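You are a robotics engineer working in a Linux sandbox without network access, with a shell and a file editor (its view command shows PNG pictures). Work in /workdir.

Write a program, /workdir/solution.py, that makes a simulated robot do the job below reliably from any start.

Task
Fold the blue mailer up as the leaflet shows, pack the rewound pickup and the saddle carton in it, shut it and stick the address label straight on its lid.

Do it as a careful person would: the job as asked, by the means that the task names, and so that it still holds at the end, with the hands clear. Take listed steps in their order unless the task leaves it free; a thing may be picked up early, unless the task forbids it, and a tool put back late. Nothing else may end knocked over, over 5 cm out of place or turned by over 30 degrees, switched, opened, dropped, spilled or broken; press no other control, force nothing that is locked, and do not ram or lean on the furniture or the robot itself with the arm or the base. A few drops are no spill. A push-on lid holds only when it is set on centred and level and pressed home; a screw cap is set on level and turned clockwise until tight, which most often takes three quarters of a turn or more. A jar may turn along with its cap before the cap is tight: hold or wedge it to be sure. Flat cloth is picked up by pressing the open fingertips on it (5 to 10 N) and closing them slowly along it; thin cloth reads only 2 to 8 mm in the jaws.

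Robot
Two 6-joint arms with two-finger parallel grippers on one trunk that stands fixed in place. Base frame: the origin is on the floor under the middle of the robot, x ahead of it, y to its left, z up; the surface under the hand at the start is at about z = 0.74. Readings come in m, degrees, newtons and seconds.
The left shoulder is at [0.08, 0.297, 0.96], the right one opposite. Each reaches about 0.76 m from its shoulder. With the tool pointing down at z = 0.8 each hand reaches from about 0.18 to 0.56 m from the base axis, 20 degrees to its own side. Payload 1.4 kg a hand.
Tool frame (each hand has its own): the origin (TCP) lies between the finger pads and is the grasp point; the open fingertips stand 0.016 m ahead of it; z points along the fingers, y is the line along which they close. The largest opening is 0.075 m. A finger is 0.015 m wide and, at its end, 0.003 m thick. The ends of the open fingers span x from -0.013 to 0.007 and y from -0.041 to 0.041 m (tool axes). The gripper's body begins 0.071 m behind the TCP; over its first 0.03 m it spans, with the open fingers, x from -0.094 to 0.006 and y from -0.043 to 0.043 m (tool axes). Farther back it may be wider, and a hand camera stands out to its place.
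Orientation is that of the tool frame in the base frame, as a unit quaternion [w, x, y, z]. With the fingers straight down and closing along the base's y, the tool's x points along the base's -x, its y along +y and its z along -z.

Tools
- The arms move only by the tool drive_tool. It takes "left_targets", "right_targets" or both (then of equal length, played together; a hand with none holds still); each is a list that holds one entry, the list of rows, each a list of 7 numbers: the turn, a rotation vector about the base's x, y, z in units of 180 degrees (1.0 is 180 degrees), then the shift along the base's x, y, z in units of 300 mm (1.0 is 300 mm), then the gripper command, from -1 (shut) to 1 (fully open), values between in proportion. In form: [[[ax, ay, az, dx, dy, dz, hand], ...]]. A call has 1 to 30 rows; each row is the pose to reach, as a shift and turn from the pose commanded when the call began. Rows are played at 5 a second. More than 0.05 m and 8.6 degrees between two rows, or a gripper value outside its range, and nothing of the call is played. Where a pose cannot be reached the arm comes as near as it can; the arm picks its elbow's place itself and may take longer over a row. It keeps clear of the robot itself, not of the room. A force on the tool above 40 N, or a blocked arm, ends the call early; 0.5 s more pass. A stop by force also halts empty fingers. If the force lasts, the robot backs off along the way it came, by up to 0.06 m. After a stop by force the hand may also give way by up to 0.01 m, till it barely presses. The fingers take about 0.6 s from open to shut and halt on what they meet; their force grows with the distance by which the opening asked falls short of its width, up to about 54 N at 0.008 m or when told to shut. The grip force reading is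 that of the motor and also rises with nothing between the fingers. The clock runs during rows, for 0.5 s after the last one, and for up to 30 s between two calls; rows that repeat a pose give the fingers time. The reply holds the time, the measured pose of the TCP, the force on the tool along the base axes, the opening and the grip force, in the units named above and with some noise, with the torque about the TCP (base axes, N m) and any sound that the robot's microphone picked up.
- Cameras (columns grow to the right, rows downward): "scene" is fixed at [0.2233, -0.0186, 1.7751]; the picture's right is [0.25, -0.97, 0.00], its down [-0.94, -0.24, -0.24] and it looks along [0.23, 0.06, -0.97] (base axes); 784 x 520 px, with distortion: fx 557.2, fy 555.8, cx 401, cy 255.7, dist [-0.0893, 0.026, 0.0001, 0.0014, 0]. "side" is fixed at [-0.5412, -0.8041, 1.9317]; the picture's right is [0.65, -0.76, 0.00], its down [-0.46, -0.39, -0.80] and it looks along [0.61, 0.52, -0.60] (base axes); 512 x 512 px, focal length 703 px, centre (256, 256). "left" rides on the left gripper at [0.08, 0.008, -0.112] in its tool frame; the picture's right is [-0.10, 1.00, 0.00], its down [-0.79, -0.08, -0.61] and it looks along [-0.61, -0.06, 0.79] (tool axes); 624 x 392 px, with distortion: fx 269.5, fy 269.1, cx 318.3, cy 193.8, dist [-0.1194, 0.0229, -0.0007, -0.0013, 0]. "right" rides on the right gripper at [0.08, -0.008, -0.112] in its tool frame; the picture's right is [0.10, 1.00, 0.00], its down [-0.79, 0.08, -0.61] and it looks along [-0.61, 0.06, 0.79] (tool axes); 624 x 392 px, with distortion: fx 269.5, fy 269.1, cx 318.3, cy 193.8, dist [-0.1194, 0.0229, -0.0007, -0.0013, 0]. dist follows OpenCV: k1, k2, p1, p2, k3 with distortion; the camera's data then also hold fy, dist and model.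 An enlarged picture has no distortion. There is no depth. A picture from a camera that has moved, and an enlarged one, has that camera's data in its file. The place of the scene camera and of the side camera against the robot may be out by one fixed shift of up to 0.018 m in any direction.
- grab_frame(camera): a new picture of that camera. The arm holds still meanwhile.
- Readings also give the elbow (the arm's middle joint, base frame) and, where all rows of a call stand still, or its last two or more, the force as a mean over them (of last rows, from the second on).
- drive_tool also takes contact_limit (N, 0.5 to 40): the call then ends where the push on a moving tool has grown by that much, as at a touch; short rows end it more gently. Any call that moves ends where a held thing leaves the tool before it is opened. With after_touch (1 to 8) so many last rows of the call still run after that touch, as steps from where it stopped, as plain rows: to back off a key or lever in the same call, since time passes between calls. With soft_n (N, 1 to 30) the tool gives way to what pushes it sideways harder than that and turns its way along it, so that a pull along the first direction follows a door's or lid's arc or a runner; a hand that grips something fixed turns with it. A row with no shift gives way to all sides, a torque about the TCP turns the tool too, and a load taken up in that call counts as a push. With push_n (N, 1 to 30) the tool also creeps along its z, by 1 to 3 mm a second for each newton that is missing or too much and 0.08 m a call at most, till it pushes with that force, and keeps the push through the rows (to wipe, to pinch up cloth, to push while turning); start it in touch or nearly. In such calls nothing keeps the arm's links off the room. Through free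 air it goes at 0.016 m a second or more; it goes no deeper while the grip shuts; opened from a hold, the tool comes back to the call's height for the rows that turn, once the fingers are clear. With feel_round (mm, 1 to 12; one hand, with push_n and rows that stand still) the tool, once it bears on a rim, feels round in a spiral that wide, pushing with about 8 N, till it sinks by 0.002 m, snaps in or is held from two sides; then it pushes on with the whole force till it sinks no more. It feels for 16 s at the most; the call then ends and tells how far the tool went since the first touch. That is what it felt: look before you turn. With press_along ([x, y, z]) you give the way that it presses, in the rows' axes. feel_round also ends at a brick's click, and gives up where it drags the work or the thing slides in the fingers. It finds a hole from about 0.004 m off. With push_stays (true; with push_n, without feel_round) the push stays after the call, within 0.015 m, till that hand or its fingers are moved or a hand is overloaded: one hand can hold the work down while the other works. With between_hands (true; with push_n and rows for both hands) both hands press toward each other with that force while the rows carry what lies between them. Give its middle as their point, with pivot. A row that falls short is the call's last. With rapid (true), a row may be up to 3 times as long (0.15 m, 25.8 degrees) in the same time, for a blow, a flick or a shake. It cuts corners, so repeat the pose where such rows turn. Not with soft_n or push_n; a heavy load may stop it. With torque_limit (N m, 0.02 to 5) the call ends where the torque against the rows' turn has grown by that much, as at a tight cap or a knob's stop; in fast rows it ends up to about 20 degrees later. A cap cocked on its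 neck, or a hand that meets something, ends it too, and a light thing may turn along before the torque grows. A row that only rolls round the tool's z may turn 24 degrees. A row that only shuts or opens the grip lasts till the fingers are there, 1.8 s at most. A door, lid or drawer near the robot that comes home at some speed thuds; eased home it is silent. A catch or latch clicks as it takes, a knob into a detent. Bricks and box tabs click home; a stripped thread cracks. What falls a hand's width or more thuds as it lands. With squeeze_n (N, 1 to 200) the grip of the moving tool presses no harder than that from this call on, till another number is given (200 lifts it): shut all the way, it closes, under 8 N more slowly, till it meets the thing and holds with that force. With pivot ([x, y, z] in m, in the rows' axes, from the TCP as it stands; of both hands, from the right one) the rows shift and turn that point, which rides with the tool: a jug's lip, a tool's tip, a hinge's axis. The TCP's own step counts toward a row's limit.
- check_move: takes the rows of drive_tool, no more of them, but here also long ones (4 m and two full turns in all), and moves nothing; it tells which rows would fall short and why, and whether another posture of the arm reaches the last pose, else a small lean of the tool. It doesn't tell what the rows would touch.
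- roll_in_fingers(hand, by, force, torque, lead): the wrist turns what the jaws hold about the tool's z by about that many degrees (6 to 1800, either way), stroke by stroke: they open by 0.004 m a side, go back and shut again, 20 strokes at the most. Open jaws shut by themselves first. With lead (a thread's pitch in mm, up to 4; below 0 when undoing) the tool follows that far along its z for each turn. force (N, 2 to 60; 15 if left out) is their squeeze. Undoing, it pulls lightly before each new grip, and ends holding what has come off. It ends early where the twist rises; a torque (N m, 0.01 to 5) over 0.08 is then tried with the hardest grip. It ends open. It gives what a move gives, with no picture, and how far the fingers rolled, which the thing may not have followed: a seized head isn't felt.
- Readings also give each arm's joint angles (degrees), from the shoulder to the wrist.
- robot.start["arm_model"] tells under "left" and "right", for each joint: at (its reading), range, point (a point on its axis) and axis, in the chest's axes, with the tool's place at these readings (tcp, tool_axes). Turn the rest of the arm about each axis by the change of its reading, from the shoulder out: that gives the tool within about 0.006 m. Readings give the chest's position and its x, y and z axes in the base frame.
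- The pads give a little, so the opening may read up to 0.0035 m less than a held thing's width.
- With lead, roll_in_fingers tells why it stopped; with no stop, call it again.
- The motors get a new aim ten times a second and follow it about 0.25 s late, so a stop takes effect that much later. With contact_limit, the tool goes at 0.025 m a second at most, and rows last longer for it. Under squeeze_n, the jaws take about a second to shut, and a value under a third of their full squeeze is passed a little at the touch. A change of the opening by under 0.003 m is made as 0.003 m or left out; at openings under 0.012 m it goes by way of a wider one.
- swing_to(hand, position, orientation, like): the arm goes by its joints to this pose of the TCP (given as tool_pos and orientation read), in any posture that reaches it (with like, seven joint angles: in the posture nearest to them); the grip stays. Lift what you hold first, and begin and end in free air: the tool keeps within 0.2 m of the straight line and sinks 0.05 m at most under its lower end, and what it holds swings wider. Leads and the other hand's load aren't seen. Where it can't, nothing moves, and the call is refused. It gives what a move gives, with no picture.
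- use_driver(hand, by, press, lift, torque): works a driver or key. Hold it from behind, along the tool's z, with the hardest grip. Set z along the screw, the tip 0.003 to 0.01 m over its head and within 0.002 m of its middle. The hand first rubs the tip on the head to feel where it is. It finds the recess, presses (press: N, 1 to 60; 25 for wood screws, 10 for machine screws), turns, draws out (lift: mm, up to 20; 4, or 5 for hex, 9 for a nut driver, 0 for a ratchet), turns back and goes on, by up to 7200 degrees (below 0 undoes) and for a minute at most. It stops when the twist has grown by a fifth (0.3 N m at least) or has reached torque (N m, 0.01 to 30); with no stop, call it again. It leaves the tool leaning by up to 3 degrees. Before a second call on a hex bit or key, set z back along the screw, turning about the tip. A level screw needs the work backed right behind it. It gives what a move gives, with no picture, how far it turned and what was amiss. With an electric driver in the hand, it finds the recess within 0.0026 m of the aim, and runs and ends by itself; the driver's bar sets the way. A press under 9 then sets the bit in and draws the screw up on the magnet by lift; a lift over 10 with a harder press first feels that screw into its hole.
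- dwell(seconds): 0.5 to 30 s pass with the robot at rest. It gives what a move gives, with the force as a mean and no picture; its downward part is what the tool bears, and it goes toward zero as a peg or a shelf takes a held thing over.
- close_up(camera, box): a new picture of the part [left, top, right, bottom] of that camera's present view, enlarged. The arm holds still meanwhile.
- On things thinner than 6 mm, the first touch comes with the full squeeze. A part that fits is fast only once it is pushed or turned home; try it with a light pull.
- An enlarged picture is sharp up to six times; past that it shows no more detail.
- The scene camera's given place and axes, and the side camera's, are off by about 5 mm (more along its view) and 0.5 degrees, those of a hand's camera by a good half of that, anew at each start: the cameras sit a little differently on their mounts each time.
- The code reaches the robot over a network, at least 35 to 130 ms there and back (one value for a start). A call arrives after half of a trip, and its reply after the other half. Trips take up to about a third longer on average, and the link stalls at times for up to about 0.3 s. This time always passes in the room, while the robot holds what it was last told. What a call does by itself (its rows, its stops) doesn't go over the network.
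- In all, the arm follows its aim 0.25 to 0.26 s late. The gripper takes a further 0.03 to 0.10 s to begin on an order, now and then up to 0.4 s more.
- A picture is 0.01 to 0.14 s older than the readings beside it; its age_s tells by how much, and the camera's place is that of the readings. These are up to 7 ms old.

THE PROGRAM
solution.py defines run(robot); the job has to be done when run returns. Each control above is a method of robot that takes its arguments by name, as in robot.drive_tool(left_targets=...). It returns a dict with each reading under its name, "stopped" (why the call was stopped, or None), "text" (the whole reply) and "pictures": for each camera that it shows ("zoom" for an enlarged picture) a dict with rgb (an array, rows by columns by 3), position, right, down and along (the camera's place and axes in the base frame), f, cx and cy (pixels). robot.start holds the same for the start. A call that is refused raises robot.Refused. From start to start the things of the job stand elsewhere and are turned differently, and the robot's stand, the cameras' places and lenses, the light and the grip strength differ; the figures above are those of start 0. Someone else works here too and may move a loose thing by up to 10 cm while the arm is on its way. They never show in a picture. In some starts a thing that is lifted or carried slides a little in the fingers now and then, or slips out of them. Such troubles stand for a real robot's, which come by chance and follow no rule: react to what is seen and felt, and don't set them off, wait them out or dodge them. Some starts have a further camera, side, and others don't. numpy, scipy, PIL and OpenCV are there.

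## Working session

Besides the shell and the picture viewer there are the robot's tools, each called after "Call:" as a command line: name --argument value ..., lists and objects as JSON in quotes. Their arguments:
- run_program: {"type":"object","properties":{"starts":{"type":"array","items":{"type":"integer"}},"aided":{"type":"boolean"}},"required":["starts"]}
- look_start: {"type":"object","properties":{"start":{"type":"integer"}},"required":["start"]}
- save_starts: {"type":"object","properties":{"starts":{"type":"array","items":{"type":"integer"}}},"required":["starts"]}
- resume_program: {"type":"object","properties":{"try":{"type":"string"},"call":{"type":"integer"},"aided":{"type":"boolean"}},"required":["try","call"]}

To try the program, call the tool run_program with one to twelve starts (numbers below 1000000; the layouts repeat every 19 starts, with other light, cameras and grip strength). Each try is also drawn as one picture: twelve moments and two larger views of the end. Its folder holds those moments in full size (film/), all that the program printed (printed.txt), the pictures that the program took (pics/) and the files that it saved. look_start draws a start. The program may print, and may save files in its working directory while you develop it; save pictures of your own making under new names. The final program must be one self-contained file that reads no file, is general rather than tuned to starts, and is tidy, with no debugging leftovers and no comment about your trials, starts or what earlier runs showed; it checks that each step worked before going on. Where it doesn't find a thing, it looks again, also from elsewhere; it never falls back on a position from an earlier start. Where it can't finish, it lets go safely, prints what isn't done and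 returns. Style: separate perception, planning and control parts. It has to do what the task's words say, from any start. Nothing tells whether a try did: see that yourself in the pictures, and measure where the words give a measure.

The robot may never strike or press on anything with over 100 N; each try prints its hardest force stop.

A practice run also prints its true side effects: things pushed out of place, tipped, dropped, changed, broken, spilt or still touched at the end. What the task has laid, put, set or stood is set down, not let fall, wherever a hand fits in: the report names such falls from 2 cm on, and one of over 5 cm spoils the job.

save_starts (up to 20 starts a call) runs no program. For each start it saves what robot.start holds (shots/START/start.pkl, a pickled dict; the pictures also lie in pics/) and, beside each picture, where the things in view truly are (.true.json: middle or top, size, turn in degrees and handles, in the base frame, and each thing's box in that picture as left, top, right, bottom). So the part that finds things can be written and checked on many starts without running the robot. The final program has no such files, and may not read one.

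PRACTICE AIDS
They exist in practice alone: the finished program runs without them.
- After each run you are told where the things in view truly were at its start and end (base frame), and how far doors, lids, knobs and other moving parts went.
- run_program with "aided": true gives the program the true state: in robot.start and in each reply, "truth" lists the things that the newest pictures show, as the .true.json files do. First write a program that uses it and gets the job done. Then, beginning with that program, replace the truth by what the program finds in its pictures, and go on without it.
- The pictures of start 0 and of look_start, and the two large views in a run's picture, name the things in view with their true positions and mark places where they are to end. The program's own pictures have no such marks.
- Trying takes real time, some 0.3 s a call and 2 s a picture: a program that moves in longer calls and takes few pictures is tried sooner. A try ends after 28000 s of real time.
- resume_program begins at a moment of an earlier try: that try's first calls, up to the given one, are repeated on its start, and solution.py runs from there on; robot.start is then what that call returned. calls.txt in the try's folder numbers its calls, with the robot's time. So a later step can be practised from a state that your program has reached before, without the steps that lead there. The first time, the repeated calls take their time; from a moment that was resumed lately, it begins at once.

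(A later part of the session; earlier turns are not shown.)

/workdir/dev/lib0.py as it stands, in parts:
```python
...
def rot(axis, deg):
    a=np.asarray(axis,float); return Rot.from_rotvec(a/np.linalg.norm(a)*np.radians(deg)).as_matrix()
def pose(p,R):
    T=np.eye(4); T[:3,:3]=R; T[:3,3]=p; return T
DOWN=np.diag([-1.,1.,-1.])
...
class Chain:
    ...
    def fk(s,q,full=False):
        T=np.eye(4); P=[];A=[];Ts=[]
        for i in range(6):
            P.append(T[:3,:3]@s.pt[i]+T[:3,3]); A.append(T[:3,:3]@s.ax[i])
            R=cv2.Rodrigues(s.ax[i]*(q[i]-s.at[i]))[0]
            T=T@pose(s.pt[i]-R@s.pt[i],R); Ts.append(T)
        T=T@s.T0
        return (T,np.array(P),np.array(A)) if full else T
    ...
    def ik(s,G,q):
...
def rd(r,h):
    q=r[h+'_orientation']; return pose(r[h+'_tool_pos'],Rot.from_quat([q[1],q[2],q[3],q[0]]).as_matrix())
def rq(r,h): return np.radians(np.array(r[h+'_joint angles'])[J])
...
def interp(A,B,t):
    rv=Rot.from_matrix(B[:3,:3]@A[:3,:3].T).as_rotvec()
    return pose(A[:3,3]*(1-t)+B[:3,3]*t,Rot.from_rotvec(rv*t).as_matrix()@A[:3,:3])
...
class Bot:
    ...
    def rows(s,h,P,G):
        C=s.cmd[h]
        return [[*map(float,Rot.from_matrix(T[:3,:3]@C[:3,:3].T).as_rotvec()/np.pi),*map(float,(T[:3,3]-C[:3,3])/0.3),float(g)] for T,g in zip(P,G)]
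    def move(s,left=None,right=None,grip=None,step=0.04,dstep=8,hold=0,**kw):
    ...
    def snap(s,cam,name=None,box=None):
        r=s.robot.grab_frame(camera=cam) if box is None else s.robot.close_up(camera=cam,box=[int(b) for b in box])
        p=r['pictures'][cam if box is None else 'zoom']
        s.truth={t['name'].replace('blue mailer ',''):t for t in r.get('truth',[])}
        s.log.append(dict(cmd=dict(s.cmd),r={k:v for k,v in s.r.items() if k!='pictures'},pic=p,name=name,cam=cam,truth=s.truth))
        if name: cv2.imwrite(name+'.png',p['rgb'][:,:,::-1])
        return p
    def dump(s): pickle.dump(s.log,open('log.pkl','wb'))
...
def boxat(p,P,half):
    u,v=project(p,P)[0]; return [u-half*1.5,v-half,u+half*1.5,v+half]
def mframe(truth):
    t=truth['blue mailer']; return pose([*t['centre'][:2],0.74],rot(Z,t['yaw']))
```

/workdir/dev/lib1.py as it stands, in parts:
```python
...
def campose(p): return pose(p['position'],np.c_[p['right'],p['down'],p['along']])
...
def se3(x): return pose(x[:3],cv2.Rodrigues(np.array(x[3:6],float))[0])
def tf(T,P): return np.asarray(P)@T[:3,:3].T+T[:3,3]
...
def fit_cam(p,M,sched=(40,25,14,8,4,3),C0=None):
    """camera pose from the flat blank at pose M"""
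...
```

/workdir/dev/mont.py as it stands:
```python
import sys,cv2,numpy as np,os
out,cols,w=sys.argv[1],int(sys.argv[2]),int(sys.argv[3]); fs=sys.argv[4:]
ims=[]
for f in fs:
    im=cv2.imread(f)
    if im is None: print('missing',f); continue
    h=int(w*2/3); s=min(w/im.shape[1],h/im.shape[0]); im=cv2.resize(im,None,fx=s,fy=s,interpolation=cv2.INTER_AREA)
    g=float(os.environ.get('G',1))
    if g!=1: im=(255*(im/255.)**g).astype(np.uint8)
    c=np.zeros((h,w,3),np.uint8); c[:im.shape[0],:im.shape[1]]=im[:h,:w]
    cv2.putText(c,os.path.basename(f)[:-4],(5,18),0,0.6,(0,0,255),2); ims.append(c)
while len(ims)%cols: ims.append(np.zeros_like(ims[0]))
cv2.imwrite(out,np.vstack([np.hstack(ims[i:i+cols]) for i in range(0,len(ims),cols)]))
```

```bash
cd /workdir; cat > dev/a3.py <<'EOF'
exec(open('/workdir/dev/lib0.py').read()); exec(open('/workdir/dev/lib1.py').read())
L=[l for l in pickle.load(open('runs/004_start9/log.pkl','rb')) if 'pic' in l]
S=pickle.load(open('shots/9/start.pkl','rb')); ch={h:Chain(S['arm_model'][h]) for h in H}
M=mframe(L[0]['truth'])
out=[]
for l in L:
    h=l['cam']
    if h=='scene': continue
    p=l['pic']; C,n,rms,obs=fit_cam(p,M)
    T=rd(l['r'],h); C0=campose(p); Tt=C@np.linalg.inv(C0)@T
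    rv=np.degrees(Rot.from_matrix(Tt[:3,:3]@T[:3,:3].T).as_rotvec())
    print(h[0],n,round(rms,2),np.round(np.degrees(rq(l['r'],h))),'dtcp',np.round((Tt-T)[:3,3]*1000,1),'drot',np.round(rv,1),'cmd',np.round((T-l['cmd'][h])[:3,3]*1000,1))
    out.append(dict(h=h,n=n,rms=rms,q=rq(l['r'],h),T=T,C0=C0,C=C,obs=obs,p={k:v for k,v in p.items() if k!='rgb'},cmd=l['cmd'][h],r=l['r']))
pickle.dump((out,M),open('dev/cal9.pkl','wb'))
EOF
timeout 300 python3 dev/a3.py
```

```text
l 147 0.43 [ 61.  28.  95.  36. 113.  15.] dtcp [ 1.4 -6.6 -1.7] drot [-0.6 -2.5  1.3] cmd [-0.4  1.1  0. ]
l 144 0.37 [ 33.  56.  54.  76.  62. -28.] dtcp [-0.3 -8.  -6.3] drot [ 1.9 -2.4  0.8] cmd [-0.1  0.2  1.4]
l 151 0.3 [ 34.  15. 108.  49.  88.  88.] dtcp [ 3.3 -0.8 -4.2] drot [ 1.  -2.   1.1] cmd [ 0.4  0.2 -1.1]
l 173 0.46 [39. 49. 69. 62. 62. 78.] dtcp [  0.8  -2.  -10.1] drot [ 1.7 -1.8  0.8] cmd [0.1 1.8 1.2]
l 134 0.41 [ 36.  14. 117.  28. 101.  69.] dtcp [ 4.8 -1.  -0.8] drot [ 0.3 -2.   1.5] cmd [-0.4 -0.6 -0.5]
l 158 0.46 [47. 40. 68. 77. 91. 47.] dtcp [ 4.3 -3.8 -7.4] drot [ 0.7 -3.   0.9] cmd [0.6 1.6 1.2]
l 148 0.36 [ 54.  21. 107.  29. 104.  83.] dtcp [ 3.3 -2.8 -2. ] drot [-0.  -1.9  1.4] cmd [-0.   0.2 -1.6]
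l 133 0.58 [ 61.  52.  56.  66. 113. -45.] dtcp [-2.4 -7.3 -4.6] drot [-0.7 -3.1  1.1] cmd [-0.6 -0.1  1.2]
l 125 0.51 [ 57.  23.  95.  48.  80. -37.] dtcp [-1.8 -8.5 -2.9] drot [ 0.5 -2.3  1.2] cmd [ 0.2 -0.9 -1.4]
l 124 0.41 [ 47.  21. 110.  27.  68. -23.] dtcp [-1.3 -7.6 -2.2] drot [ 0.8 -2.   1.6] cmd [-0.3  0.2 -1.3]
l 114 0.53 [ 58.  46.  59.  71.  94. -55.] dtcp [-2.3 -7.6 -5. ] drot [-0.2 -2.7  1.3] cmd [1.  0.6 0.8]
l 88 0.5 [46. 34. 97. 33. 67. 40.] dtcp [ 1.1 -6.  -7.2] drot [ 1.3 -2.   1. ] cmd [-0.6  0.3 -1.6]
l 151 0.5 [ 60.  41.  79.  62. 103.  -3.] dtcp [ 1.4 -7.4 -6.3] drot [-0.2 -3.1  1.1] cmd [ 0.  -0.3  1.3]
l 144 0.52 [ 47.  52.  48.  76.  86. -26.] dtcp [-1.3 -9.3 -5.2] drot [ 0.9 -2.8  1. ] cmd [-0.9 -0.3  1.4]
l 166 0.55 [ 33.  29. 101.  47.  74.   7.] dtcp [ 2.7 -5.3 -5.5] drot [ 1.5 -2.3  0.9] cmd [-0.5 -0.4 -1.8]
l 103 0.57 [ 47.  48.  72.  66.  68. -77.] dtcp [-1.3 -5.  -5.4] drot [ 0.8 -2.6  1. ] cmd [1.8 1.3 1.5]
l 150 0.33 [39. 38. 81. 56. 80. 79.] dtcp [ 1.8 -2.7 -7.1] drot [ 1.2 -1.9  0.8] cmd [-2.1 -1.2 -2.3]
l 136 0.41 [ 43.  51.  50.  76. 101. -18.] dtcp [ 1.7 -6.8 -4.3] drot [ 0.4 -3.   1.1] cmd [0.8 0.8 1. ]
l 137 0.46 [ 60.  59.  66.  71. 124. -23.] dtcp [ 0.9 -6.  -6.4] drot [-1.1 -3.6  0.2] cmd [ 0.5 -1.3  2.5]
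l 113 0.44 [ 49.  31.  91.  60. 114.  29.] dtcp [ 3.3 -6.2 -3.8] drot [ 0.  -3.3  0.7] cmd [-0.1 -0.5 -0.8]
l 144 0.54 [ 62.  52.  57.  68. 114. -37.] dtcp [-1.3 -7.7 -5. ] drot [-0.6 -3.   0.9] cmd [1.3 0.7 0.9]
l 103 0.49 [ 38.  53.  64.  82.  73. -74.] dtcp [-0.9 -5.9 -6.4] drot [ 0.9 -2.9  0.4] cmd [-0.5  0.3 -2.5]
l 106 0.28 [ 31.  30. 101.  57.  87.  82.] dtcp [ 3.8 -0.4 -6. ] drot [ 1.3 -2.3  0.6] cmd [-1.1 -0.8 -1. ]
l 153 0.38 [ 37.  45.  78.  68.  72. -50.] dtcp [ 1.2 -5.6 -6.3] drot [ 1.1 -3.   0.9] cmd [1.2 1.6 1.1]
l 111 0.43 [ 56.  34.  84.  77.  96. -83.] dtcp [-1.5 -5.7 -5.6] drot [-0.6 -3.3  0.7] cmd [ 0.8 -0.7 -2.1]
l 73 0.62 [ 58.  34.  97.  31.  89. -77.] dtcp [-2.5 -4.5 -3.4] drot [-0.7 -2.1  1.8] cmd [ 1.4 -0.3  2.6]
l 149 0.47 [38. 47. 63. 75. 84. 11.] dtcp [ 2.4 -6.6 -7.3] drot [ 1.2 -3.   0.7] cmd [-0.2 -0.4  1.1]
l 141 0.45 [51. 31. 83. 45. 79.  8.] dtcp [ 1.7 -6.8 -4.8] drot [ 0.6 -2.2  1.6] cmd [ 1.2  1.  -1.9]
l 198 0.39 [ 66.  30. 119.  36. 131. -66.] dtcp [-0.7 -4.2 -2.8] drot [-1.7 -3.3  0.3] cmd [ 0.3  0.5 -0.6]
l 101 0.4 [ 37.   8. 123.  35.  52. -97.] dtcp [-2.4 -5.7 -2. ] drot [ 1.  -1.3  1. ] cmd [-0.6 -0.  -1.4]
r 115 0.48 [ 59.  41.  71.  63. 109. -53.] dtcp [-3.1 -0.7 -5. ] drot [ 0.6 -1.1 -1.2] cmd [-1.5 -0.5  1.1]
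r 165 0.54 [ 67.  51.  65.  72. 119. -76.] dtcp [-1.1 -0.7 -6.6] drot [ 0.8 -1.  -1.3] cmd [ 0.4 -0.9  1.5]
r 126 0.64 [  34.   24.  109.   47.   54. -105.] dtcp [-1.6 -0.5 -1.4] drot [-0.  -0.8 -1.1] cmd [ 0.2 -0.2 -1.2]
r 152 0.25 [ 56.  25.  94.  50. 106.  -1.] dtcp [-1.   1.3 -3.5] drot [ 0.3 -1.  -1.2] cmd [ 0.1 -0.3  0.1]
r 164 0.55 [40. 23. 95. 49. 78. 81.] dtcp [ 0.1  0.6 -1.8] drot [-0.2 -0.8 -0.8] cmd [ 0.1 -0.1 -2.1]
r 146 0.36 [ 56.  36.  81.  49. 109.  21.] dtcp [ 0.4  1.6 -3.8] drot [ 0.1 -0.9 -1.3] cmd [-1.1 -1.9  0.8]
r 140 0.3 [31. 40. 89. 38. 71. 12.] dtcp [ 0.1  1.  -1. ] drot [-0.3 -0.8 -1.1] cmd [0.9 0.8 3. ]
r 130 0.51 [ 42.  26.  91.  55.  80. -59.] dtcp [-2.1 -0.4 -2.2] drot [ 0.3 -1.  -1.4] cmd [ 0.4  0.5 -1.5]
r 152 0.25 [ 40.  19.  99.  44. 101.  12.] dtcp [-2.1  3.5 -1.1] drot [ 0.2 -1.  -1. ] cmd [-1.6  1.1 -1.8]
r 129 0.48 [ 59.  17. 123.  21. 112. -41.] dtcp [-1.4 -0.5 -3. ] drot [ 0.6 -0.9 -1.1] cmd [ 0.3  0.4 -0.7]
r 122 0.3 [ 58.  25. 110.  30. 122. -32.] dtcp [-2.8  1.7 -3.4] drot [ 0.5 -1.  -0.8] cmd [-1.9  1.   1. ]
r 113 0.23 [ 46.  41.  70.  65.  74. -13.] dtcp [-0.7  2.  -3.2] drot [-0.2 -1.  -1. ] cmd [-0.8  0.2  0.7]
r 173 0.58 [ 46.  34.  89.  62.  92. -67.] dtcp [-3.1  1.7 -3. ] drot [ 0.4 -1.3 -1.2] cmd [-1.2  0.8 -1.3]
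r 134 0.51 [ 34.  22. 114.  32.  55. -63.] dtcp [-1.3  0.1 -0.7] drot [-0.1 -0.7 -0.9] cmd [-0.5 -0.5 -1.5]
r 177 0.47 [48. 42. 72. 73. 91. 54.] dtcp [ 2.9  2.5 -5. ] drot [-0.1 -1.2 -1.4] cmd [ 0.9 -0.6  1.4]
r 157 0.29 [41. 31. 83. 62. 87. 22.] dtcp [-0.9  3.  -2.7] drot [-0.3 -1.1 -1.1] cmd [-0.4  0.3 -2.7]
r 172 0.43 [41. 20. 95. 63. 90. 58.] dtcp [ 0.4  2.6 -2.4] drot [-0.1 -1.  -1.1] cmd [ 0.2  1.5 -0.9]
r 164 0.32 [ 49.  19. 102.  47. 102.  26.] dtcp [-0.1  2.1 -2.7] drot [ 0.2 -1.  -1.3] cmd [ 0.6 -0.9 -0. ]
r 116 0.56 [ 59.  32.  84.  61.  86. -77.] dtcp [-1.  -0.1 -4.1] drot [ 0.1 -0.9 -1.3] cmd [ 0.8 -1.4  1.3]
r 124 0.48 [ 53.  22. 111.  39.  82. -65.] dtcp [-2.9  0.4 -3.5] drot [ 0.3 -1.2 -1.1] cmd [-1.   0.2 -1.5]
r 111 0.59 [ 50.  53.  51.  77.  83. -61.] dtcp [-2.8  0.5 -3.9] drot [ 0.3 -1.2 -1.1] cmd [-1.   1.4  1.9]
r 113 0.61 [  46.   51.   65.   71.   67. -103.] dtcp [-0.1 -0.1 -4.2] drot [-0.1 -0.9 -1.1] cmd [-1.3  0.1 -2.4]
r 141 0.37 [ 62.  46.  70.  69. 120.   8.] dtcp [-0.   2.  -6.5] drot [ 0.4 -1.2 -1.3] cmd [-0.1 -0.3 -2.2]
r 124 0.4 [ 40.  28.  83.  67. 110.  80.] dtcp [-0.2  3.  -1.9] drot [-0.1 -1.  -1.2] cmd [-0.3  0.7 -1.9]
r 131 0.47 [ 35.  25.  90.  53.  63. -61.] dtcp [ 0.3  1.  -2.2] drot [ 0.2 -0.4 -0.7] cmd [-0.2 -0.3 -1.7]
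r 118 0.41 [ 62.  47.  56.  76. 107. -35.] dtcp [-2.7  0.7 -5.6] drot [ 0.5 -1.2 -1.2] cmd [ 0.  -0.3  0.7]
r 76 0.39 [ 63.  48.  89.  34. 131. -52.] dtcp [-0.7 -2.7 -5.3] drot [ 0.6 -1.  -1. ] cmd [ 0.4 -0.3 -0.3]
r 169 0.34 [42. 44. 66. 68. 71. 16.] dtcp [-0.2  2.5 -3.5] drot [-0.4 -1.  -1. ] cmd [-1.5 -1.4 -4.9]
r 99 0.51 [ 44.  30. 104.  30.  59. -80.] dtcp [ 2.2 -2.1 -3.2] drot [ 0.1 -0.1 -0.6] cmd [ 1.2 -1.1 -1.4]
r 123 0.45 [ 42.  42.  64.  74.  73. -54.] dtcp [-0.2 -0.  -3.6] drot [ 0.5 -0.7 -0.6] cmd [-1.7 -0.1  0.7]
```

```bash
cd /workdir; cat > dev/a4.py <<'EOF'
exec(open('/workdir/dev/lib0.py').read()); exec(open('/workdir/dev/lib1.py').read())
S=pickle.load(open('shots/9/start.pkl','rb')); ch={h:Chain(S['arm_model'][h]) for h in H}
out,M=pickle.load(open('dev/cal9.pkl','rb'))
def grav(c,q):
    T,P,A=c.fk(q,True)
    pts=[((P[1]+P[2])/2,1.4,2),((P[2]+P[3])/2,1.0,3),((P[3]+P[4])/2,0.45,4),(P[5],0.4,5),(tf(T,[-0.042,0,-0.1]),0.7,6)]
    return np.array([sum(np.cross(p-P[i],[0,0,-9.81*m])@A[i] for p,m,n in pts if n>i) for i in range(6)])
for h in H:
    O=[o for o in out if o['h']==h]; c=ch[h]
    G=np.array([grav(c,o['q']) for o in O]); 
    print(h,'grav mean',G.mean(0),'sd',G.std(0))
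    def model(x,o,g,mode):
        d=x[:6].copy()
        if 'f' in mode: d+=x[12:18]*g
        if 'b' in mode: d+=x[18:24]*np.tanh(g/0.05)
        T=c.fk(o['q']+d)@np.linalg.inv(c.fk(o['q']))@o['T']
        return se3(np.r_[x[24:26],0,0,0,x[26]])@T@np.linalg.inv(o['T'])@o['C0']@se3(x[6:12])
    for mode in ['','f','b','fb']:
        def f(x):
            r=[]
            for o,g in zip(O,G):
                C=model(x,o,g,mode); K=np.linalg.inv(o['C0'])@o['T']
                r.append(np.r_[((C@K)-(o['C']@K))[:3,3]*1000,np.degrees(Rot.from_matrix(C[:3,:3]@o['C'][:3,:3].T).as_rotvec())*4])
            return np.r_[np.ravel(r),x[:6]/0.03,x[6:9]/0.003,x[9:12]/0.005,x[12:18]/0.03,x[18:24]/0.02,x[24:26]/0.0005,x[26]/0.005]
        s=least_squares(f,np.zeros(27),x_scale=0.01); x=s.x; r=s.fun[:-27].reshape(-1,6)
        print(mode.ljust(3),'rms',np.round(r.std(0),2),'off',np.round(np.degrees(x[:6]),2),'cam',np.round(x[6:9]*1000,1),np.round(np.degrees(x[9:12]),2),'\n      flex',np.round(np.degrees(x[12:18]),2),'bl',np.round(np.degrees(x[18:24]),2),np.round(x[24:]*1000,1))
    print(np.round(np.linalg.inv(O[0]['T'])@O[0]['C0'],4))
EOF
timeout 500 python3 dev/a4.py
```

```text
left grav mean [ 0.      9.8956  4.9558  0.1704  0.0092 -0.0003] sd [0.     1.6018 0.3926 0.3113 0.1895 0.0038]
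    rms [0.88 0.96 1.09 1.01 0.68 0.89] off [ 1.32  0.12  0.46 -1.94  2.1   1.7 ] cam [-0.6  0.7  3.7] [0.01 0.36 0.24] 
      flex [ 0.  0. -0.  0. -0. -0.] bl [-0. -0.  0.  0. -0.  0.] [-0.4 -0.4  9. ]
f   rms [0.76 0.84 0.97 0.68 0.54 0.89] off [ 1.3  -0.67  0.38 -1.76  2.13  1.69] cam [-0.7 -0.3  5. ] [-0.01  0.33  0.23] 
      flex [ 0.    0.06 -0.01  0.75  0.41  0.25] bl [-0. -0. -0. -0. -0.  0.] [-0.4 -0.6  9. ]
b   rms [0.74 0.95 1.11 0.74 0.45 0.87] off [ 1.34  0.07  0.2  -1.81  2.12  1.68] cam [-0.7  0.2  4.3] [0.   0.32 0.22] 
      flex [-0. -0.  0. -0.  0.  0.] bl [0.   0.03 0.09 0.2  0.04 0.41] [-0.4 -0.5 10. ]
fb  rms [0.73 0.84 0.98 0.68 0.49 0.88] off [ 1.28 -0.48  0.35 -1.76  2.13  1.7 ] cam [-0.7 -0.3  4.9] [-0.01  0.33  0.23] 
      flex [ 0.    0.06 -0.02  0.57  0.41  0.06] bl [ 0.   -0.21  0.15  0.08 -0.    0.51] [-0.4 -0.7  8.6]
[[-0.0978 -0.7868 -0.6093  0.0807]
 [ 0.9952 -0.0777 -0.0594  0.0077]
 [-0.0006 -0.6123  0.7907 -0.1116]
 [ 0.      0.      0.      1.    ]]
right grav mean [ 0.      9.5793  5.0335  0.2265 -0.004   0.001 ] sd [0.     1.3274 0.2532 0.1997 0.2033 0.0033]
    rms [1.35 1.   1.18 0.67 0.74 0.99] off [ 0.5   0.44  0.   -1.11  0.46  0.79] cam [ 1.8 -0.   0.5] [-0.01 -0.19 -0.18] 
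      flex [ 0. -0.  0. -0. -0. -0.] bl [0. 0. 0. 0. 0. 0.] [ -0.6   0.5 -13.4]
f   rms [1.4  0.89 1.03 0.66 0.65 1.01] off [ 0.44 -0.45  0.38 -1.14  0.47  0.83] cam [ 1.9 -0.5  0.9] [-0.03 -0.2  -0.19] 
      flex [-0.    0.08 -0.06  0.56  0.09  0.27] bl [-0.  0.  0. -0.  0. -0.] [ -0.5   0.6 -11.6]
b   rms [1.32 0.98 1.15 0.7  0.71 0.97] off [ 0.52  0.33 -0.08 -1.09  0.46  0.75] cam [ 1.9 -0.2  0.7] [-0.03 -0.18 -0.18] 
      flex [ 0. -0. -0. -0. -0. -0.] bl [ 0.    0.15 -0.04  0.11  0.    0.48] [ -0.6   0.5 -14.1]
fb  rms [1.38 0.87 1.02 0.7  0.64 0.98] off [ 0.44 -0.32  0.35 -1.13  0.46  0.81] cam [ 1.9 -0.5  1. ] [-0.04 -0.2  -0.19] 
      flex [ 0.    0.08 -0.09  0.39 -0.28  0.07] bl [ 0.   -0.14  0.16  0.08  0.09  0.66] [ -0.5   0.6 -11.7]
[[ 0.0972 -0.7875 -0.6086  0.0798]
 [ 0.9952  0.077   0.0593 -0.007 ]
 [ 0.     -0.6113  0.7914 -0.1122]
 [ 0.      0.      0.      1.    ]]
```

```bash
cd /workdir
cat > dev/lib2.py <<'EOF'
import signal
def watchdog(sec):
    def boom(*a): raise RuntimeError('watchdog')
    signal.signal(signal.SIGALRM,boom); signal.alarm(sec)
TIP=pose([0,0,0.016],np.eye(3)); ITIP=np.linalg.inv(TIP)
FLEX=np.radians([0,0.07,0,0.55,0.3,0])
def grav(c,q):
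    T,P,A=c.fk(q,True)
    pts=[((P[1]+P[2])/2,1.4,2),((P[2]+P[3])/2,1.0,3),((P[3]+P[4])/2,0.45,4),(P[5],0.4,5),(tf(T,[-0.042,0,-0.1]),0.7,6)]
    return np.array([sum(np.cross(p-P[i],[0,0,-9.81*m])@A[i] for p,m,n in pts if n>i) for i in range(6)])
CAL9={'left':(np.radians([1.3,-0.67,0.38,-1.76,2.13,1.69]),[-0.0004,-0.0006,0,0,0,0.009]),'right':(np.radians([0.44,-0.45,0.1,-1.14,0.47,0.83]),[-0.0005,0.0006,0,0,0,-0.0116])}
class Bot2(Bot):
    def __init__(s,robot):
        super().__init__(robot); S=pickle.load(open('/workdir/shots/9/start.pkl','rb'))
        s.ch={h:Chain(S['arm_model'][h]) for h in H}; s.aim={h:s.tip(h) for h in H}
    def true(s,h,q): return se3(CAL9[h][1])@s.ch[h].fk(q+CAL9[h][0]+FLEX*grav(s.ch[h],q))@TIP
    def tip(s,h):
        q=s.ch[h].ik(rd(s.r,h),rq(s.r,h))[0]; return s.true(h,q)
    def tocmd(s,h,T,q):
        c=s.ch[h]; q,e=c.ik(np.linalg.inv(se3(CAL9[h][1]))@T@ITIP,q)
        if e>1e-3: print('IK FAIL',h,np.degrees(q),e)
        return c.fk(q-CAL9[h][0]-FLEX*grav(c,q)),q
    def go(s,left=None,right=None,**kw):
        W={}
        for h,w in (('left',left),('right',right)):
            if w is None: continue
            w=[w] if isinstance(w,np.ndarray) else w; q=rq(s.r,h); W[h]=[]
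            for T in w:
                C,q=s.tocmd(h,T,q); W[h].append(C)
            s.aim[h]=w[-1]
        return s.move(**W,**kw)
    def rep(s,M,tag=''):
        I=np.linalg.inv(M); o=f'{tag:8s} t={s.r["time"]:.0f}'
        for h in H:
            t=s.tip(h)
            if t[2,3]<0.93: o+=f' | {h[0]} tip{np.round((I@t)[:3,3]*1000,1)} err{np.round(I[:3,:3]@(t-s.aim[h])[:3,3]*1000,1)} F{np.round(I[:3,:3]@s.r[h+"_wrist_force"],1)}'
        tr={t['name'].replace('blue mailer ',''):t for t in s.r.get('truth',[])}
        a={''.join(w[0] for w in k.split()):t['now'] for k,t in tr.items() if 'now' in t and abs(t['now'])>0.9}
        if 'blue mailer' in tr:
            m=tr['blue mailer']; o+=f' | M{np.round(tf(I,m["centre"])*1000)} {m["yaw"]} {m["tilt"]}'
        print(o,a)
def tool(M,p,lean,cam):
    """tip pose at mailer point p (mm); lean = direction from tip to wrist; cam = rough direction of tool +x"""
    z=-np.asarray(lean,float); z/=np.linalg.norm(z); x=np.asarray(cam,float); x=x-z*(x@z); x/=np.linalg.norm(x)
    return M@pose(np.asarray(p,float)/1000,np.c_[x,np.cross(z,x),z])
def sd(a): return np.sin(np.radians(a))
def cd(a): return np.cos(np.radians(a))
EOF
cat > dev/e3.py <<'EOF'
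def run(robot):
    watchdog(600)
    b=Bot2(robot); M=pose([0.307,0.011,0.74],rot(Z,-108))
    pin=lambda z: tool(M,[40,20,z],[0.6,0.25,1],[0,-1,0])
    lf=lambda y,z: tool(M,[-40,y,z],[-0.15,-0.15,1],[-1,0,0])
    b.go(left=lf(-120,150),right=pin(150),grip={'left':-1,'right':-1})
    b.go(left=lf(-122,20),right=pin(20),hold=2); p=b.snap('scene','s0'); b.rep(M,'hover')
    box=boxat(p,tf(M,[0,-0.05,0]),70)
    for z in (6,2,-2,-6,-10):
        b.go(right=pin(z),step=0.005,hold=2); b.rep(M,f'pin{z}')
    for z in (6,2,-1):
        b.go(left=lf(-122,z),step=0.005,hold=2); b.rep(M,f'dn{z}')
    for y in (-114,-110,-106):
        b.go(left=lf(y,-1),step=0.004,hold=2); b.rep(M,f'y{y}')
    b.snap('left','h0')
    arc=lambda a,r: lf(-51.5-r*cd(a),-1+r*sd(a))
    for a0,a1 in ((0,10),(10,25),(25,45)):
        b.go(left=[arc(a,54.5) for a in np.linspace(a0,a1,5)],hold=2); b.snap('left',f'h{a1}'); b.rep(M,f'arc{a1}')
    def face(a,r=48,o=4): return lf(-51.5-r*cd(a)-o*sd(a),1.3+r*sd(a)-o*cd(a))
    cur=45
    for top in (60,90,120,150):
        b.go(left=[face(a) for a in np.arange(cur,top+1,5)],hold=2); b.snap('left',f'hp{top}'); b.rep(M,f'push{top}')
        cur=top-45
        b.go(left=[face(a) for a in np.arange(top,cur-1,-5)],hold=2); b.snap('left',f'hr{top}'); b.rep(M,f'back{cur}')
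    b.r=robot.dwell(seconds=10); b.rep(M,'wait'); b.snap('scene','s1',box)
    b.r=robot.dwell(seconds=30); b.rep(M,'wait')
EOF
cat dev/lib0.py dev/lib1.py dev/lib2.py dev/e3.py > solution.py
```

```text
(no output)
```

Call:
run_program --starts '[9]' --aided true

```text
start 9: the program ran to its end; ended at 96 s after 40 calls; force stops 0; side effects: none; picture: runs/005_start9/film.png
truly, at the start (base frame, m): blue mailer middle [0.307, 0.011, 0.741], turned -108.0 degrees; rewound pickup middle [0.335, 0.272, 0.748], turned 177.0 degrees; blue mailer inside top [0.311, 0.01, 0.743], turned -108.0 degrees; saddle carton middle [0.468, 0.183, 0.748], turned 98.0 degrees; address label middle [0.476, -0.243, 0.815], turned -107.0 degrees; blue mailer left wall top middle [0.351, 0.149, 0.741], turned to -0.0 degrees (shut 90.0, open 0.0); blue mailer left inner wall middle [0.36, 0.179, 0.741], turned to -0.0 degrees (shut 90.0, open 0.0); blue mailer right back ear middle [0.351, -0.11, 0.741], turned to 0.0 degrees (shut 90.0, open 0.0); blue mailer right outer wall middle [0.273, -0.096, 0.741], turned to -0.0 degrees (shut 90.0, open 0.0); blue mailer left outer wall middle [0.341, 0.118, 0.741], turned to -0.0 degrees (shut 90.0, open 0.0); blue mailer right wall top middle [0.263, -0.127, 0.741], turned to -0.0 degrees (shut 90.0, open 0.0); blue mailer right inner wall middle [0.253, -0.157, 0.741], turned to -0.0 degrees (shut 90.0, open 0.0); blue mailer left back ear middle [0.413, 0.085, 0.741], turned to 0.0 degrees (shut 90.0, open 0.0); blue mailer back wall middle [0.384, -0.013, 0.741], turned to -0.0 degrees (shut 90.0, open 0.0); blue mailer left front ear middle [0.263, 0.133, 0.741], turned to -0.0 degrees (shut 90.0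, open 0.0); blue mailer right lid wing middle [0.431, -0.126, 0.741], turned to 0.0 degrees (shut 90.0, open 0.0)
truly, at the end (base frame, m): blue mailer middle [0.307, 0.011, 0.741], turned -108.0 degrees; rewound pickup middle [0.335, 0.272, 0.748], turned 177.0 degrees; blue mailer inside top [0.311, 0.01, 0.743], turned -108.0 degrees; saddle carton middle [0.468, 0.183, 0.748], turned 98.0 degrees; address label middle [0.476, -0.243, 0.815], turned -107.0 degrees; blue mailer right outer wall middle [0.273, -0.096, 0.741], turned to -0.0 degrees (shut 90.0, open 0.0); blue mailer back wall middle [0.384, -0.013, 0.741], turned to -0.0 degrees (shut 90.0, open 0.0); blue mailer right back ear middle [0.351, -0.11, 0.741], turned to 0.0 degrees (shut 90.0, open 0.0); blue mailer right wall top middle [0.263, -0.127, 0.741], turned to -0.0 degrees (shut 90.0, open 0.0); blue mailer front wall middle [0.231, 0.035, 0.741], turned to 0.0 degrees (shut 90.0, open 0.0); blue mailer right front ear middle [0.201, -0.062, 0.741], turned to -0.0 degrees (shut 90.0, open 0.0); blue mailer right inner wall middle [0.253, -0.157, 0.741], turned to -0.0 degrees (shut 90.0, open 0.0); blue mailer left front ear middle [0.263, 0.133, 0.741], turned to -0.0 degrees (shut 90.0, open 0.0); blue mailer left outer wall middle [0.341, 0.118, 0.741], turned to -0.0 degrees (shut 90.0, open 0.0); blue mailer right lid wing middle [0.431, -0.126, 0.741], turned to 0.0 degrees (shut 90.0, open 0.0); blue mailer lid middle [0.459, -0.037, 0.741], turned to -0.0 degrees (shut 90.0, open 0.0)
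truly, parts that move: blue mailer left wall top turns from 90 (shut) to 0 (open) degrees: -0 at the start, -0 to -0 on the way, -0 at the end; blue mailer left inner wall turns from 90 (shut) to 0 (open) degrees: -0 at the start, -0 to -0 on the way, -0 at the end; blue mailer right back ear turns from 90 (shut) to 0 (open) degrees: 0 at the start, 0 to 0 on the way, 0 at the end; blue mailer right outer wall turns from 90 (shut) to 0 (open) degrees: -0 at the start, -0 to -0 on the way, -0 at the end; blue mailer left outer wall turns from 90 (shut) to 0 (open) degrees: -0 at the start, -0 to -0 on the way, -0 at the end; blue mailer right wall top turns from 90 (shut) to 0 (open) degrees: -0 at the start, -0 to -0 on the way, -0 at the end; blue mailer right inner wall turns from 90 (shut) to 0 (open) degrees: -0 at the start, -0 to -0 on the way, -0 at the end; blue mailer left back ear turns from 90 (shut) to 0 (open) degrees: 0 at the start, 0 to 0 on the way, 0 at the end
.8  0.  58.8] F[-0.3 -1.5  0.2] | r tip[39.9 20.8 23.8] err[-0.1  0.8 33.8] F[-0.9  0.   1.1] | M[ 0. -0.  1.] -108.0 0 {}
y-106    t=19 | l tip[ -40.8 -105.9   57.6] err[-0.8  0.1 58.6] F[-0.8 -2.5  0.8] | r tip[39.9 20.8 23.7] err[-0.1  0.8 33.7] F[ 0.3 -1.   0.5] | M[ 0. -0.  1.] -108.0 0 {}
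arc10    t=21 | l tip[ -41.4 -105.8   64.6] err[-1.4 -0.6 56.1] F[ 1.2 -1.2 -0.6] | r tip[39.9 20.7 23.7] err[-0.1  0.7 33.7] F[0.2 0.4 0.7] | M[ 0. -0.  1.] -108.0 0 {}
arc25    t=24 | l tip[ -42.  -101.3   78.4] err[-2.  -0.4 56.4] F[-0.1 -0.3 -1. ] | r tip[40.  20.7 23.7] err[ 0.   0.7 33.7] F[-0.3 -0.6  0.6] | M[ 0. -0.  1.] -108.0 0 {}
arc45    t=26 | l tip[-41.2 -90.5  94.5] err[-1.2 -0.5 56.9] F[-0.  -0.3 -0.9] | r tip[40.1 20.6 23.6] err[ 0.1  0.6 33.6] F[-0.9 -0.8  0.7] | M[ 0. -0.  1.] -108.0 0 {}
push60   t=28 | l tip[-40.6 -79.3  98.9] err[-0.6 -0.3 58. ] F[-1.2 -1.5  0.2] | r tip[40.1 20.6 23.6] err[ 0.1  0.6 33.6] F[0.3 0.1 0.4] | M[ 0. -0.  1.] -108.0 0 {}
back15   t=31 | l tip[-41.2 -97.1  70.6] err[-1.2  1.8 60.7] F[-0.4 -0.6  1. ] | r tip[40.1 20.6 23.5] err[ 0.1  0.6 33.5] F[-1.3  0.2 -0.2] | M[ 0. -0.  1.] -108.0 0 {}
push90   t=35 | l tip[-40.9 -55.6 108.2] err[-0.9 -0.1 58.9] F[-0.1 -1.8  0.2] | r tip[40.2 20.6 23.5] err[ 0.2  0.6 33.5] F[-1.  -0.3  0.7] | M[ 0. -0.  1.] -108.0 0 {}
back45   t=38 | l tip[-40.8 -87.3  91.3] err[-0.8  1.  58.9] F[ 0.4  1.4 -0.1] | r tip[40.2 20.5 23.4] err[ 0.2  0.5 33.4] F[-0.1 -0.8  1.6] | M[ 0. -0.  1.] -108.0 0 {}
push120  t=43 | l tip[-41.7 -31.9 104.1] err[-1.7 -1.  59.2] F[-0.5 -1.8  0.8] | r tip[40.2 20.5 23.4] err[ 0.2  0.5 33.4] F[-0.5 -0.4  0.3] | M[ 0. -0.  1.] -108.0 0 {}
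back75   t=46 | l tip[-41.1 -66.2 105.2] err[-1.1  1.6 58.5] F[ 0.4  1.3 -0.3] | r tip[40.3 20.6 23.2] err[ 0.3  0.6 33.2] F[ 1.  -0.1  0.5] | M[ 0. -0.  1.] -108.0 0 {}
push150  t=51 | l tip[-41.9 -13.6  88.1] err[-1.9 -1.6 59.3] F[-0.7 -2.2 -0.6] | r tip[40.4 20.5 23.2] err[ 0.4  0.5 33.2] F[0.8 0.2 0.3] | M[ 0. -0.  1.] -108.0 0 {}
back105  t=54 | l tip[-39.6 -40.1 107.2] err[ 0.4  2.8 58.5] F[ 1.   2.1 -0.3] | r tip[40.4 20.5 23.2] err[ 0.4  0.5 33.2] F[-0.1  0.2  0.8] | M[ 0. -0.  1.] -108.0 0 {}
wait     t=65 | l tip[-39.6 -40.4 107.1] err[ 0.4  2.5 58.4] F[ 0.9  1.1 -0.4] | r tip[40.5 20.4 23. ] err[ 0.5  0.4 33. ] F[0.5 0.2 1. ] | M[ 0. -0.  1.] -108.0 0 {}
wait     t=96 | l tip[-39.8 -41.3 107. ] err[ 0.2  1.6 58.3] F[ 0.3  1.4 -0.3] | r tip[40.6 20.3 22.8] err[ 0.6  0.3 32.8] F[-0.3  0.3  0.3] | M[ 0. -0.  1.] -108.0 0 {}
```

```bash
cd /workdir; cat $(ls -d runs/* | tail -1)/printed.txt | cut -c1-260
```

```text
  !! None ["left hand out of reach, approached as far as the arm can: row 3 (row 3: the arm would meet the robot's body; short by 0.007 m and 0.0 degrees)"]
hover    t=5 | l tip[ -39.2 -119.7   61.4] err[ 0.8  2.3 41.4] F[-0.1  1.2  3. ] | r tip[39.  21.1 55.1] err[-1.   1.1 35.1] F[-1.  -0.5  2. ] | M[ 0. -0.  1.] -108.0 0 {}
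pin6     t=6 | l tip[ -39.4 -119.4   60.6] err[ 0.6  2.6 40.6] F[-0.1  0.1  1.9] | r tip[39.5 20.9 40.4] err[-0.5  0.9 34.4] F[-0.7  0.2  0.9] | M[ 0. -0.  1.] -108.0 0 {}
pin2     t=8 | l tip[ -39.4 -119.5   60.6] err[ 0.6  2.5 40.6] F[ 0.9 -0.1  0.6] | r tip[39.4 21.  36.6] err[-0.6  1.  34.6] F[ 0.3  0.6 -0.2] | M[ 0. -0.  1.] -108.0 0 {}
pin-2    t=9 | l tip[ -39.4 -119.5   60.5] err[ 0.6  2.5 40.5] F[0.3 1.  1.7] | r tip[39.4 20.9 32. ] err[-0.6  0.9 34. ] F[0.7 0.5 0.8] | M[ 0. -0.  1.] -108.0 0 {}
pin-6    t=10 | l tip[ -39.5 -119.5   60.5] err[ 0.5  2.5 40.5] F[-0.  -0.5  1. ] | r tip[39.7 21.3 28.2] err[-0.3  1.3 34.2] F[-0.6  0.6  1.2] | M[ 0. -0.  1.] -108.0 0 {}
pin-10   t=12 | l tip[ -39.5 -119.5   60.4] err[ 0.5  2.5 40.4] F[-0.4 -0.5  1. ] | r tip[39.8 20.9 23.9] err[-0.2  0.9 33.9] F[-0.2  0.3  0.8] | M[ 0. -0.  1.] -108.0 0 {}
  !! None ["left hand out of reach, approached as far as the arm can: row 1 (row 1: the arm would meet the robot's body; short by 0.004 m and 0.0 degrees)"]
dn6      t=12 | l tip[ -39.6 -119.6   60.4] err[ 0.4  2.4 54.4] F[-0.2  0.3  1.1] | r tip[39.8 20.9 23.9] err[-0.2  0.9 33.9] F[0.2 0.3 0.5] | M[ 0. -0.  1.] -108.0 0 {}
  !! None ["left hand out of reach, approached as far as the arm can: row 1 (row 1: the arm would meet the robot's body; short by 0.004 m and 0.0 degrees)"]
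dn2      t=13 | l tip[ -39.6 -119.6   60.4] err[ 0.4  2.4 58.4] F[-0.4 -0.   1. ] | r tip[39.8 20.9 23.9] err[-0.2  0.9 33.9] F[-0.2  0.   1.2] | M[ 0. -0.  1.] -108.0 0 {}
dn-1     t=14 | l tip[ -39.7 -119.7   60.4] err[ 0.3  2.3 61.4] F[0.1 0.1 1.9] | r tip[39.9 20.9 23.8] err[-0.1  0.9 33.8] F[ 0.1 -0.7  0. ] | M[ 0. -0.  1.] -108.0 0 {}
y-114    t=16 | l tip[ -42.  -114.3   57.7] err[-2.  -0.3 58.7] F[-1.1 -1.6  0.6] | r tip[39.9 20.8 23.8] err[-0.1  0.8 33.8] F[0.6 1.3 0.5] | M[ 0. -0.  1.] -108.0 0 {}
y-110    t=18 | l tip[ -41.8 -110.    57.8] err[-1.8  0.  58.8] F[-0.3 -1.5  0.2] | r tip[39.9 20.8 23.8] err[-0.1  0.8 33.8] F[-0.9  0.   1.1] | M[ 0. -0.  1.] -108.0 0 {}
y-106    t=19 | l tip[ -40.8 -105.9   57.6] err[-0.8  0.1 58.6] F[-0.8 -2.5  0.8] | r tip[39.9 20.8 23.7] err[-0.1  0.8 33.7] F[ 0.3 -1.   0.5] | M[ 0. -0.  1.] -108.0 0 {}
arc10    t=21 | l tip[ -41.4 -105.8   64.6] err[-1.4 -0.6 56.1] F[ 1.2 -1.2 -0.6] | r tip[39.9 20.7 23.7] err[-0.1  0.7 33.7] F[0.2 0.4 0.7] | M[ 0. -0.  1.] -108.0 0 {}
arc25    t=24 | l tip[ -42.  -101.3   78.4] err[-2.  -0.4 56.4] F[-0.1 -0.3 -1. ] | r tip[40.  20.7 23.7] err[ 0.   0.7 33.7] F[-0.3 -0.6  0.6] | M[ 0. -0.  1.] -108.0 0 {}
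arc45    t=26 | l tip[-41.2 -90.5  94.5] err[-1.2 -0.5 56.9] F[-0.  -0.3 -0.9] | r tip[40.1 20.6 23.6] err[ 0.1  0.6 33.6] F[-0.9 -0.8  0.7] | M[ 0. -0.  1.] -108.0 0 {}
push60   t=28 | l tip[-40.6 -79.3  98.9] err[-0.6 -0.3 58. ] F[-1.2 -1.5  0.2] | r tip[40.1 20.6 23.6] err[ 0.1  0.6 33.6] F[0.3 0.1 0.4] | M[ 0. -0.  1.] -108.0 0 {}
back15   t=31 | l tip[-41.2 -97.1  70.6] err[-1.2  1.8 60.7] F[-0.4 -0.6  1. ] | r tip[40.1 20.6 23.5] err[ 0.1  0.6 33.5] F[-1.3  0.2 -0.2] | M[ 0. -0.  1.] -108.0 0 {}
push90   t=35 | l tip[-40.9 -55.6 108.2] err[-0.9 -0.1 58.9] F[-0.1 -1.8  0.2] | r tip[40.2 20.6 23.5] err[ 0.2  0.6 33.5] F[-1.  -0.3  0.7] | M[ 0. -0.  1.] -108.0 0 {}
back45   t=38 | l tip[-40.8 -87.3  91.3] err[-0.8  1.  58.9] F[ 0.4  1.4 -0.1] | r tip[40.2 20.5 23.4] err[ 0.2  0.5 33.4] F[-0.1 -0.8  1.6] | M[ 0. -0.  1.] -108.0 0 {}
push120  t=43 | l tip[-41.7 -31.9 104.1] err[-1.7 -1.  59.2] F[-0.5 -1.8  0.8] | r tip[40.2 20.5 23.4] err[ 0.2  0.5 33.4] F[-0.5 -0.4  0.3] | M[ 0. -0.  1.] -108.0 0 {}
back75   t=46 | l tip[-41.1 -66.2 105.2] err[-1.1  1.6 58.5] F[ 0.4  1.3 -0.3] | r tip[40.3 20.6 23.2] err[ 0.3  0.6 33.2] F[ 1.  -0.1  0.5] | M[ 0. -0.  1.] -108.0 0 {}
push150  t=51 | l tip[-41.9 -13.6  88.1] err[-1.9 -1.6 59.3] F[-0.7 -2.2 -0.6] | r tip[40.4 20.5 23.2] err[ 0.4  0.5 33.2] F[0.8 0.2 0.3] | M[ 0. -0.  1.] -108.0 0 {}
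back105  t=54 | l tip[-39.6 -40.1 107.2] err[ 0.4  2.8 58.5] F[ 1.   2.1 -0.3] | r tip[40.4 20.5 23.2] err[ 0.4  0.5 33.2] F[-0.1  0.2  0.8] | M[ 0. -0.  1.] -108.0 0 {}
wait     t=65 | l tip[-39.6 -40.4 107.1] err[ 0.4  2.5 58.4] F[ 0.9  1.1 -0.4] | r tip[40.5 20.4 23. ] err[ 0.5  0.4 33. ] F[0.5 0.2 1. ] | M[ 0. -0.  1.] -108.0 0 {}
wait     t=96 | l tip[-39.8 -41.3 107. ] err[ 0.2  1.6 58.3] F[ 0.3  1.4 -0.3] | r tip[40.6 20.3 22.8] err[ 0.6  0.3 32.8] F[-0.3  0.3  0.3] | M[ 0. -0.  1.] -108.0 0 {}
```

```bash
cd /workdir; cat > dev/e4.py <<'EOF'
import re
def run(robot):
    watchdog(500)
    b=Bot2(robot); rng=np.random.default_rng(0); out=[]
    def down(h,p,tilt=0,side=0,roll=0):
        az=np.degrees(np.arctan2(p[1]-(0.3 if h=='left' else -0.3),p[0]-0.06))
        return pose(p,rot(Z,az)@rot(Y,tilt)@rot(X,side)@rot(Z,roll)@DOWN)
    def probe(W,tag):
        P={h:[interp(b.cmd[h],T,(i+1)/30) for i in range(30)] for h,T in W.items()}
        r=robot.check_move(**{h+'_targets':[b.rows(h,P[h],[b.grip[h]]*30)] for h in P})
        out.append(dict(tag=tag,P=P,cmd=dict(b.cmd),q={h:rq(b.r,h) for h in H},text=r['text'],grip=dict(b.grip)))
        return r
    b.move(left=down('left',[0.3,0.05,0.82]),right=down('right',[0.3,-0.45,1.0]),grip={'left':-1,'right':-1})
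    for k in range(200):
        r=probe({'left':down('left',[rng.uniform(0.05,0.2),rng.uniform(-.1,.15),rng.uniform(.75,.9)],rng.uniform(-30,30),rng.uniform(-50,50),rng.uniform(-115,115))},'body')
        if k<3: print(r)
    b.move(left=down('left',[0.35,0.13,0.8]),right=down('right',[0.35,-0.13,0.8]))
    for g in (-1,1):
        b.move(grip={'left':g,'right':g})
        for k in range(200):
            c=np.array([0.35,0,0.78])
            probe({h:down(h,c+rng.uniform(-.025,.025,3),rng.uniform(-35,20),rng.uniform(-40,40),rng.uniform(-115,115)) for h in H},'arms')
    pickle.dump(out,open('probe.pkl','wb'))
EOF
cat dev/lib0.py dev/lib1.py dev/lib2.py dev/e4.py > solution.py
```

```text
(no output)
```

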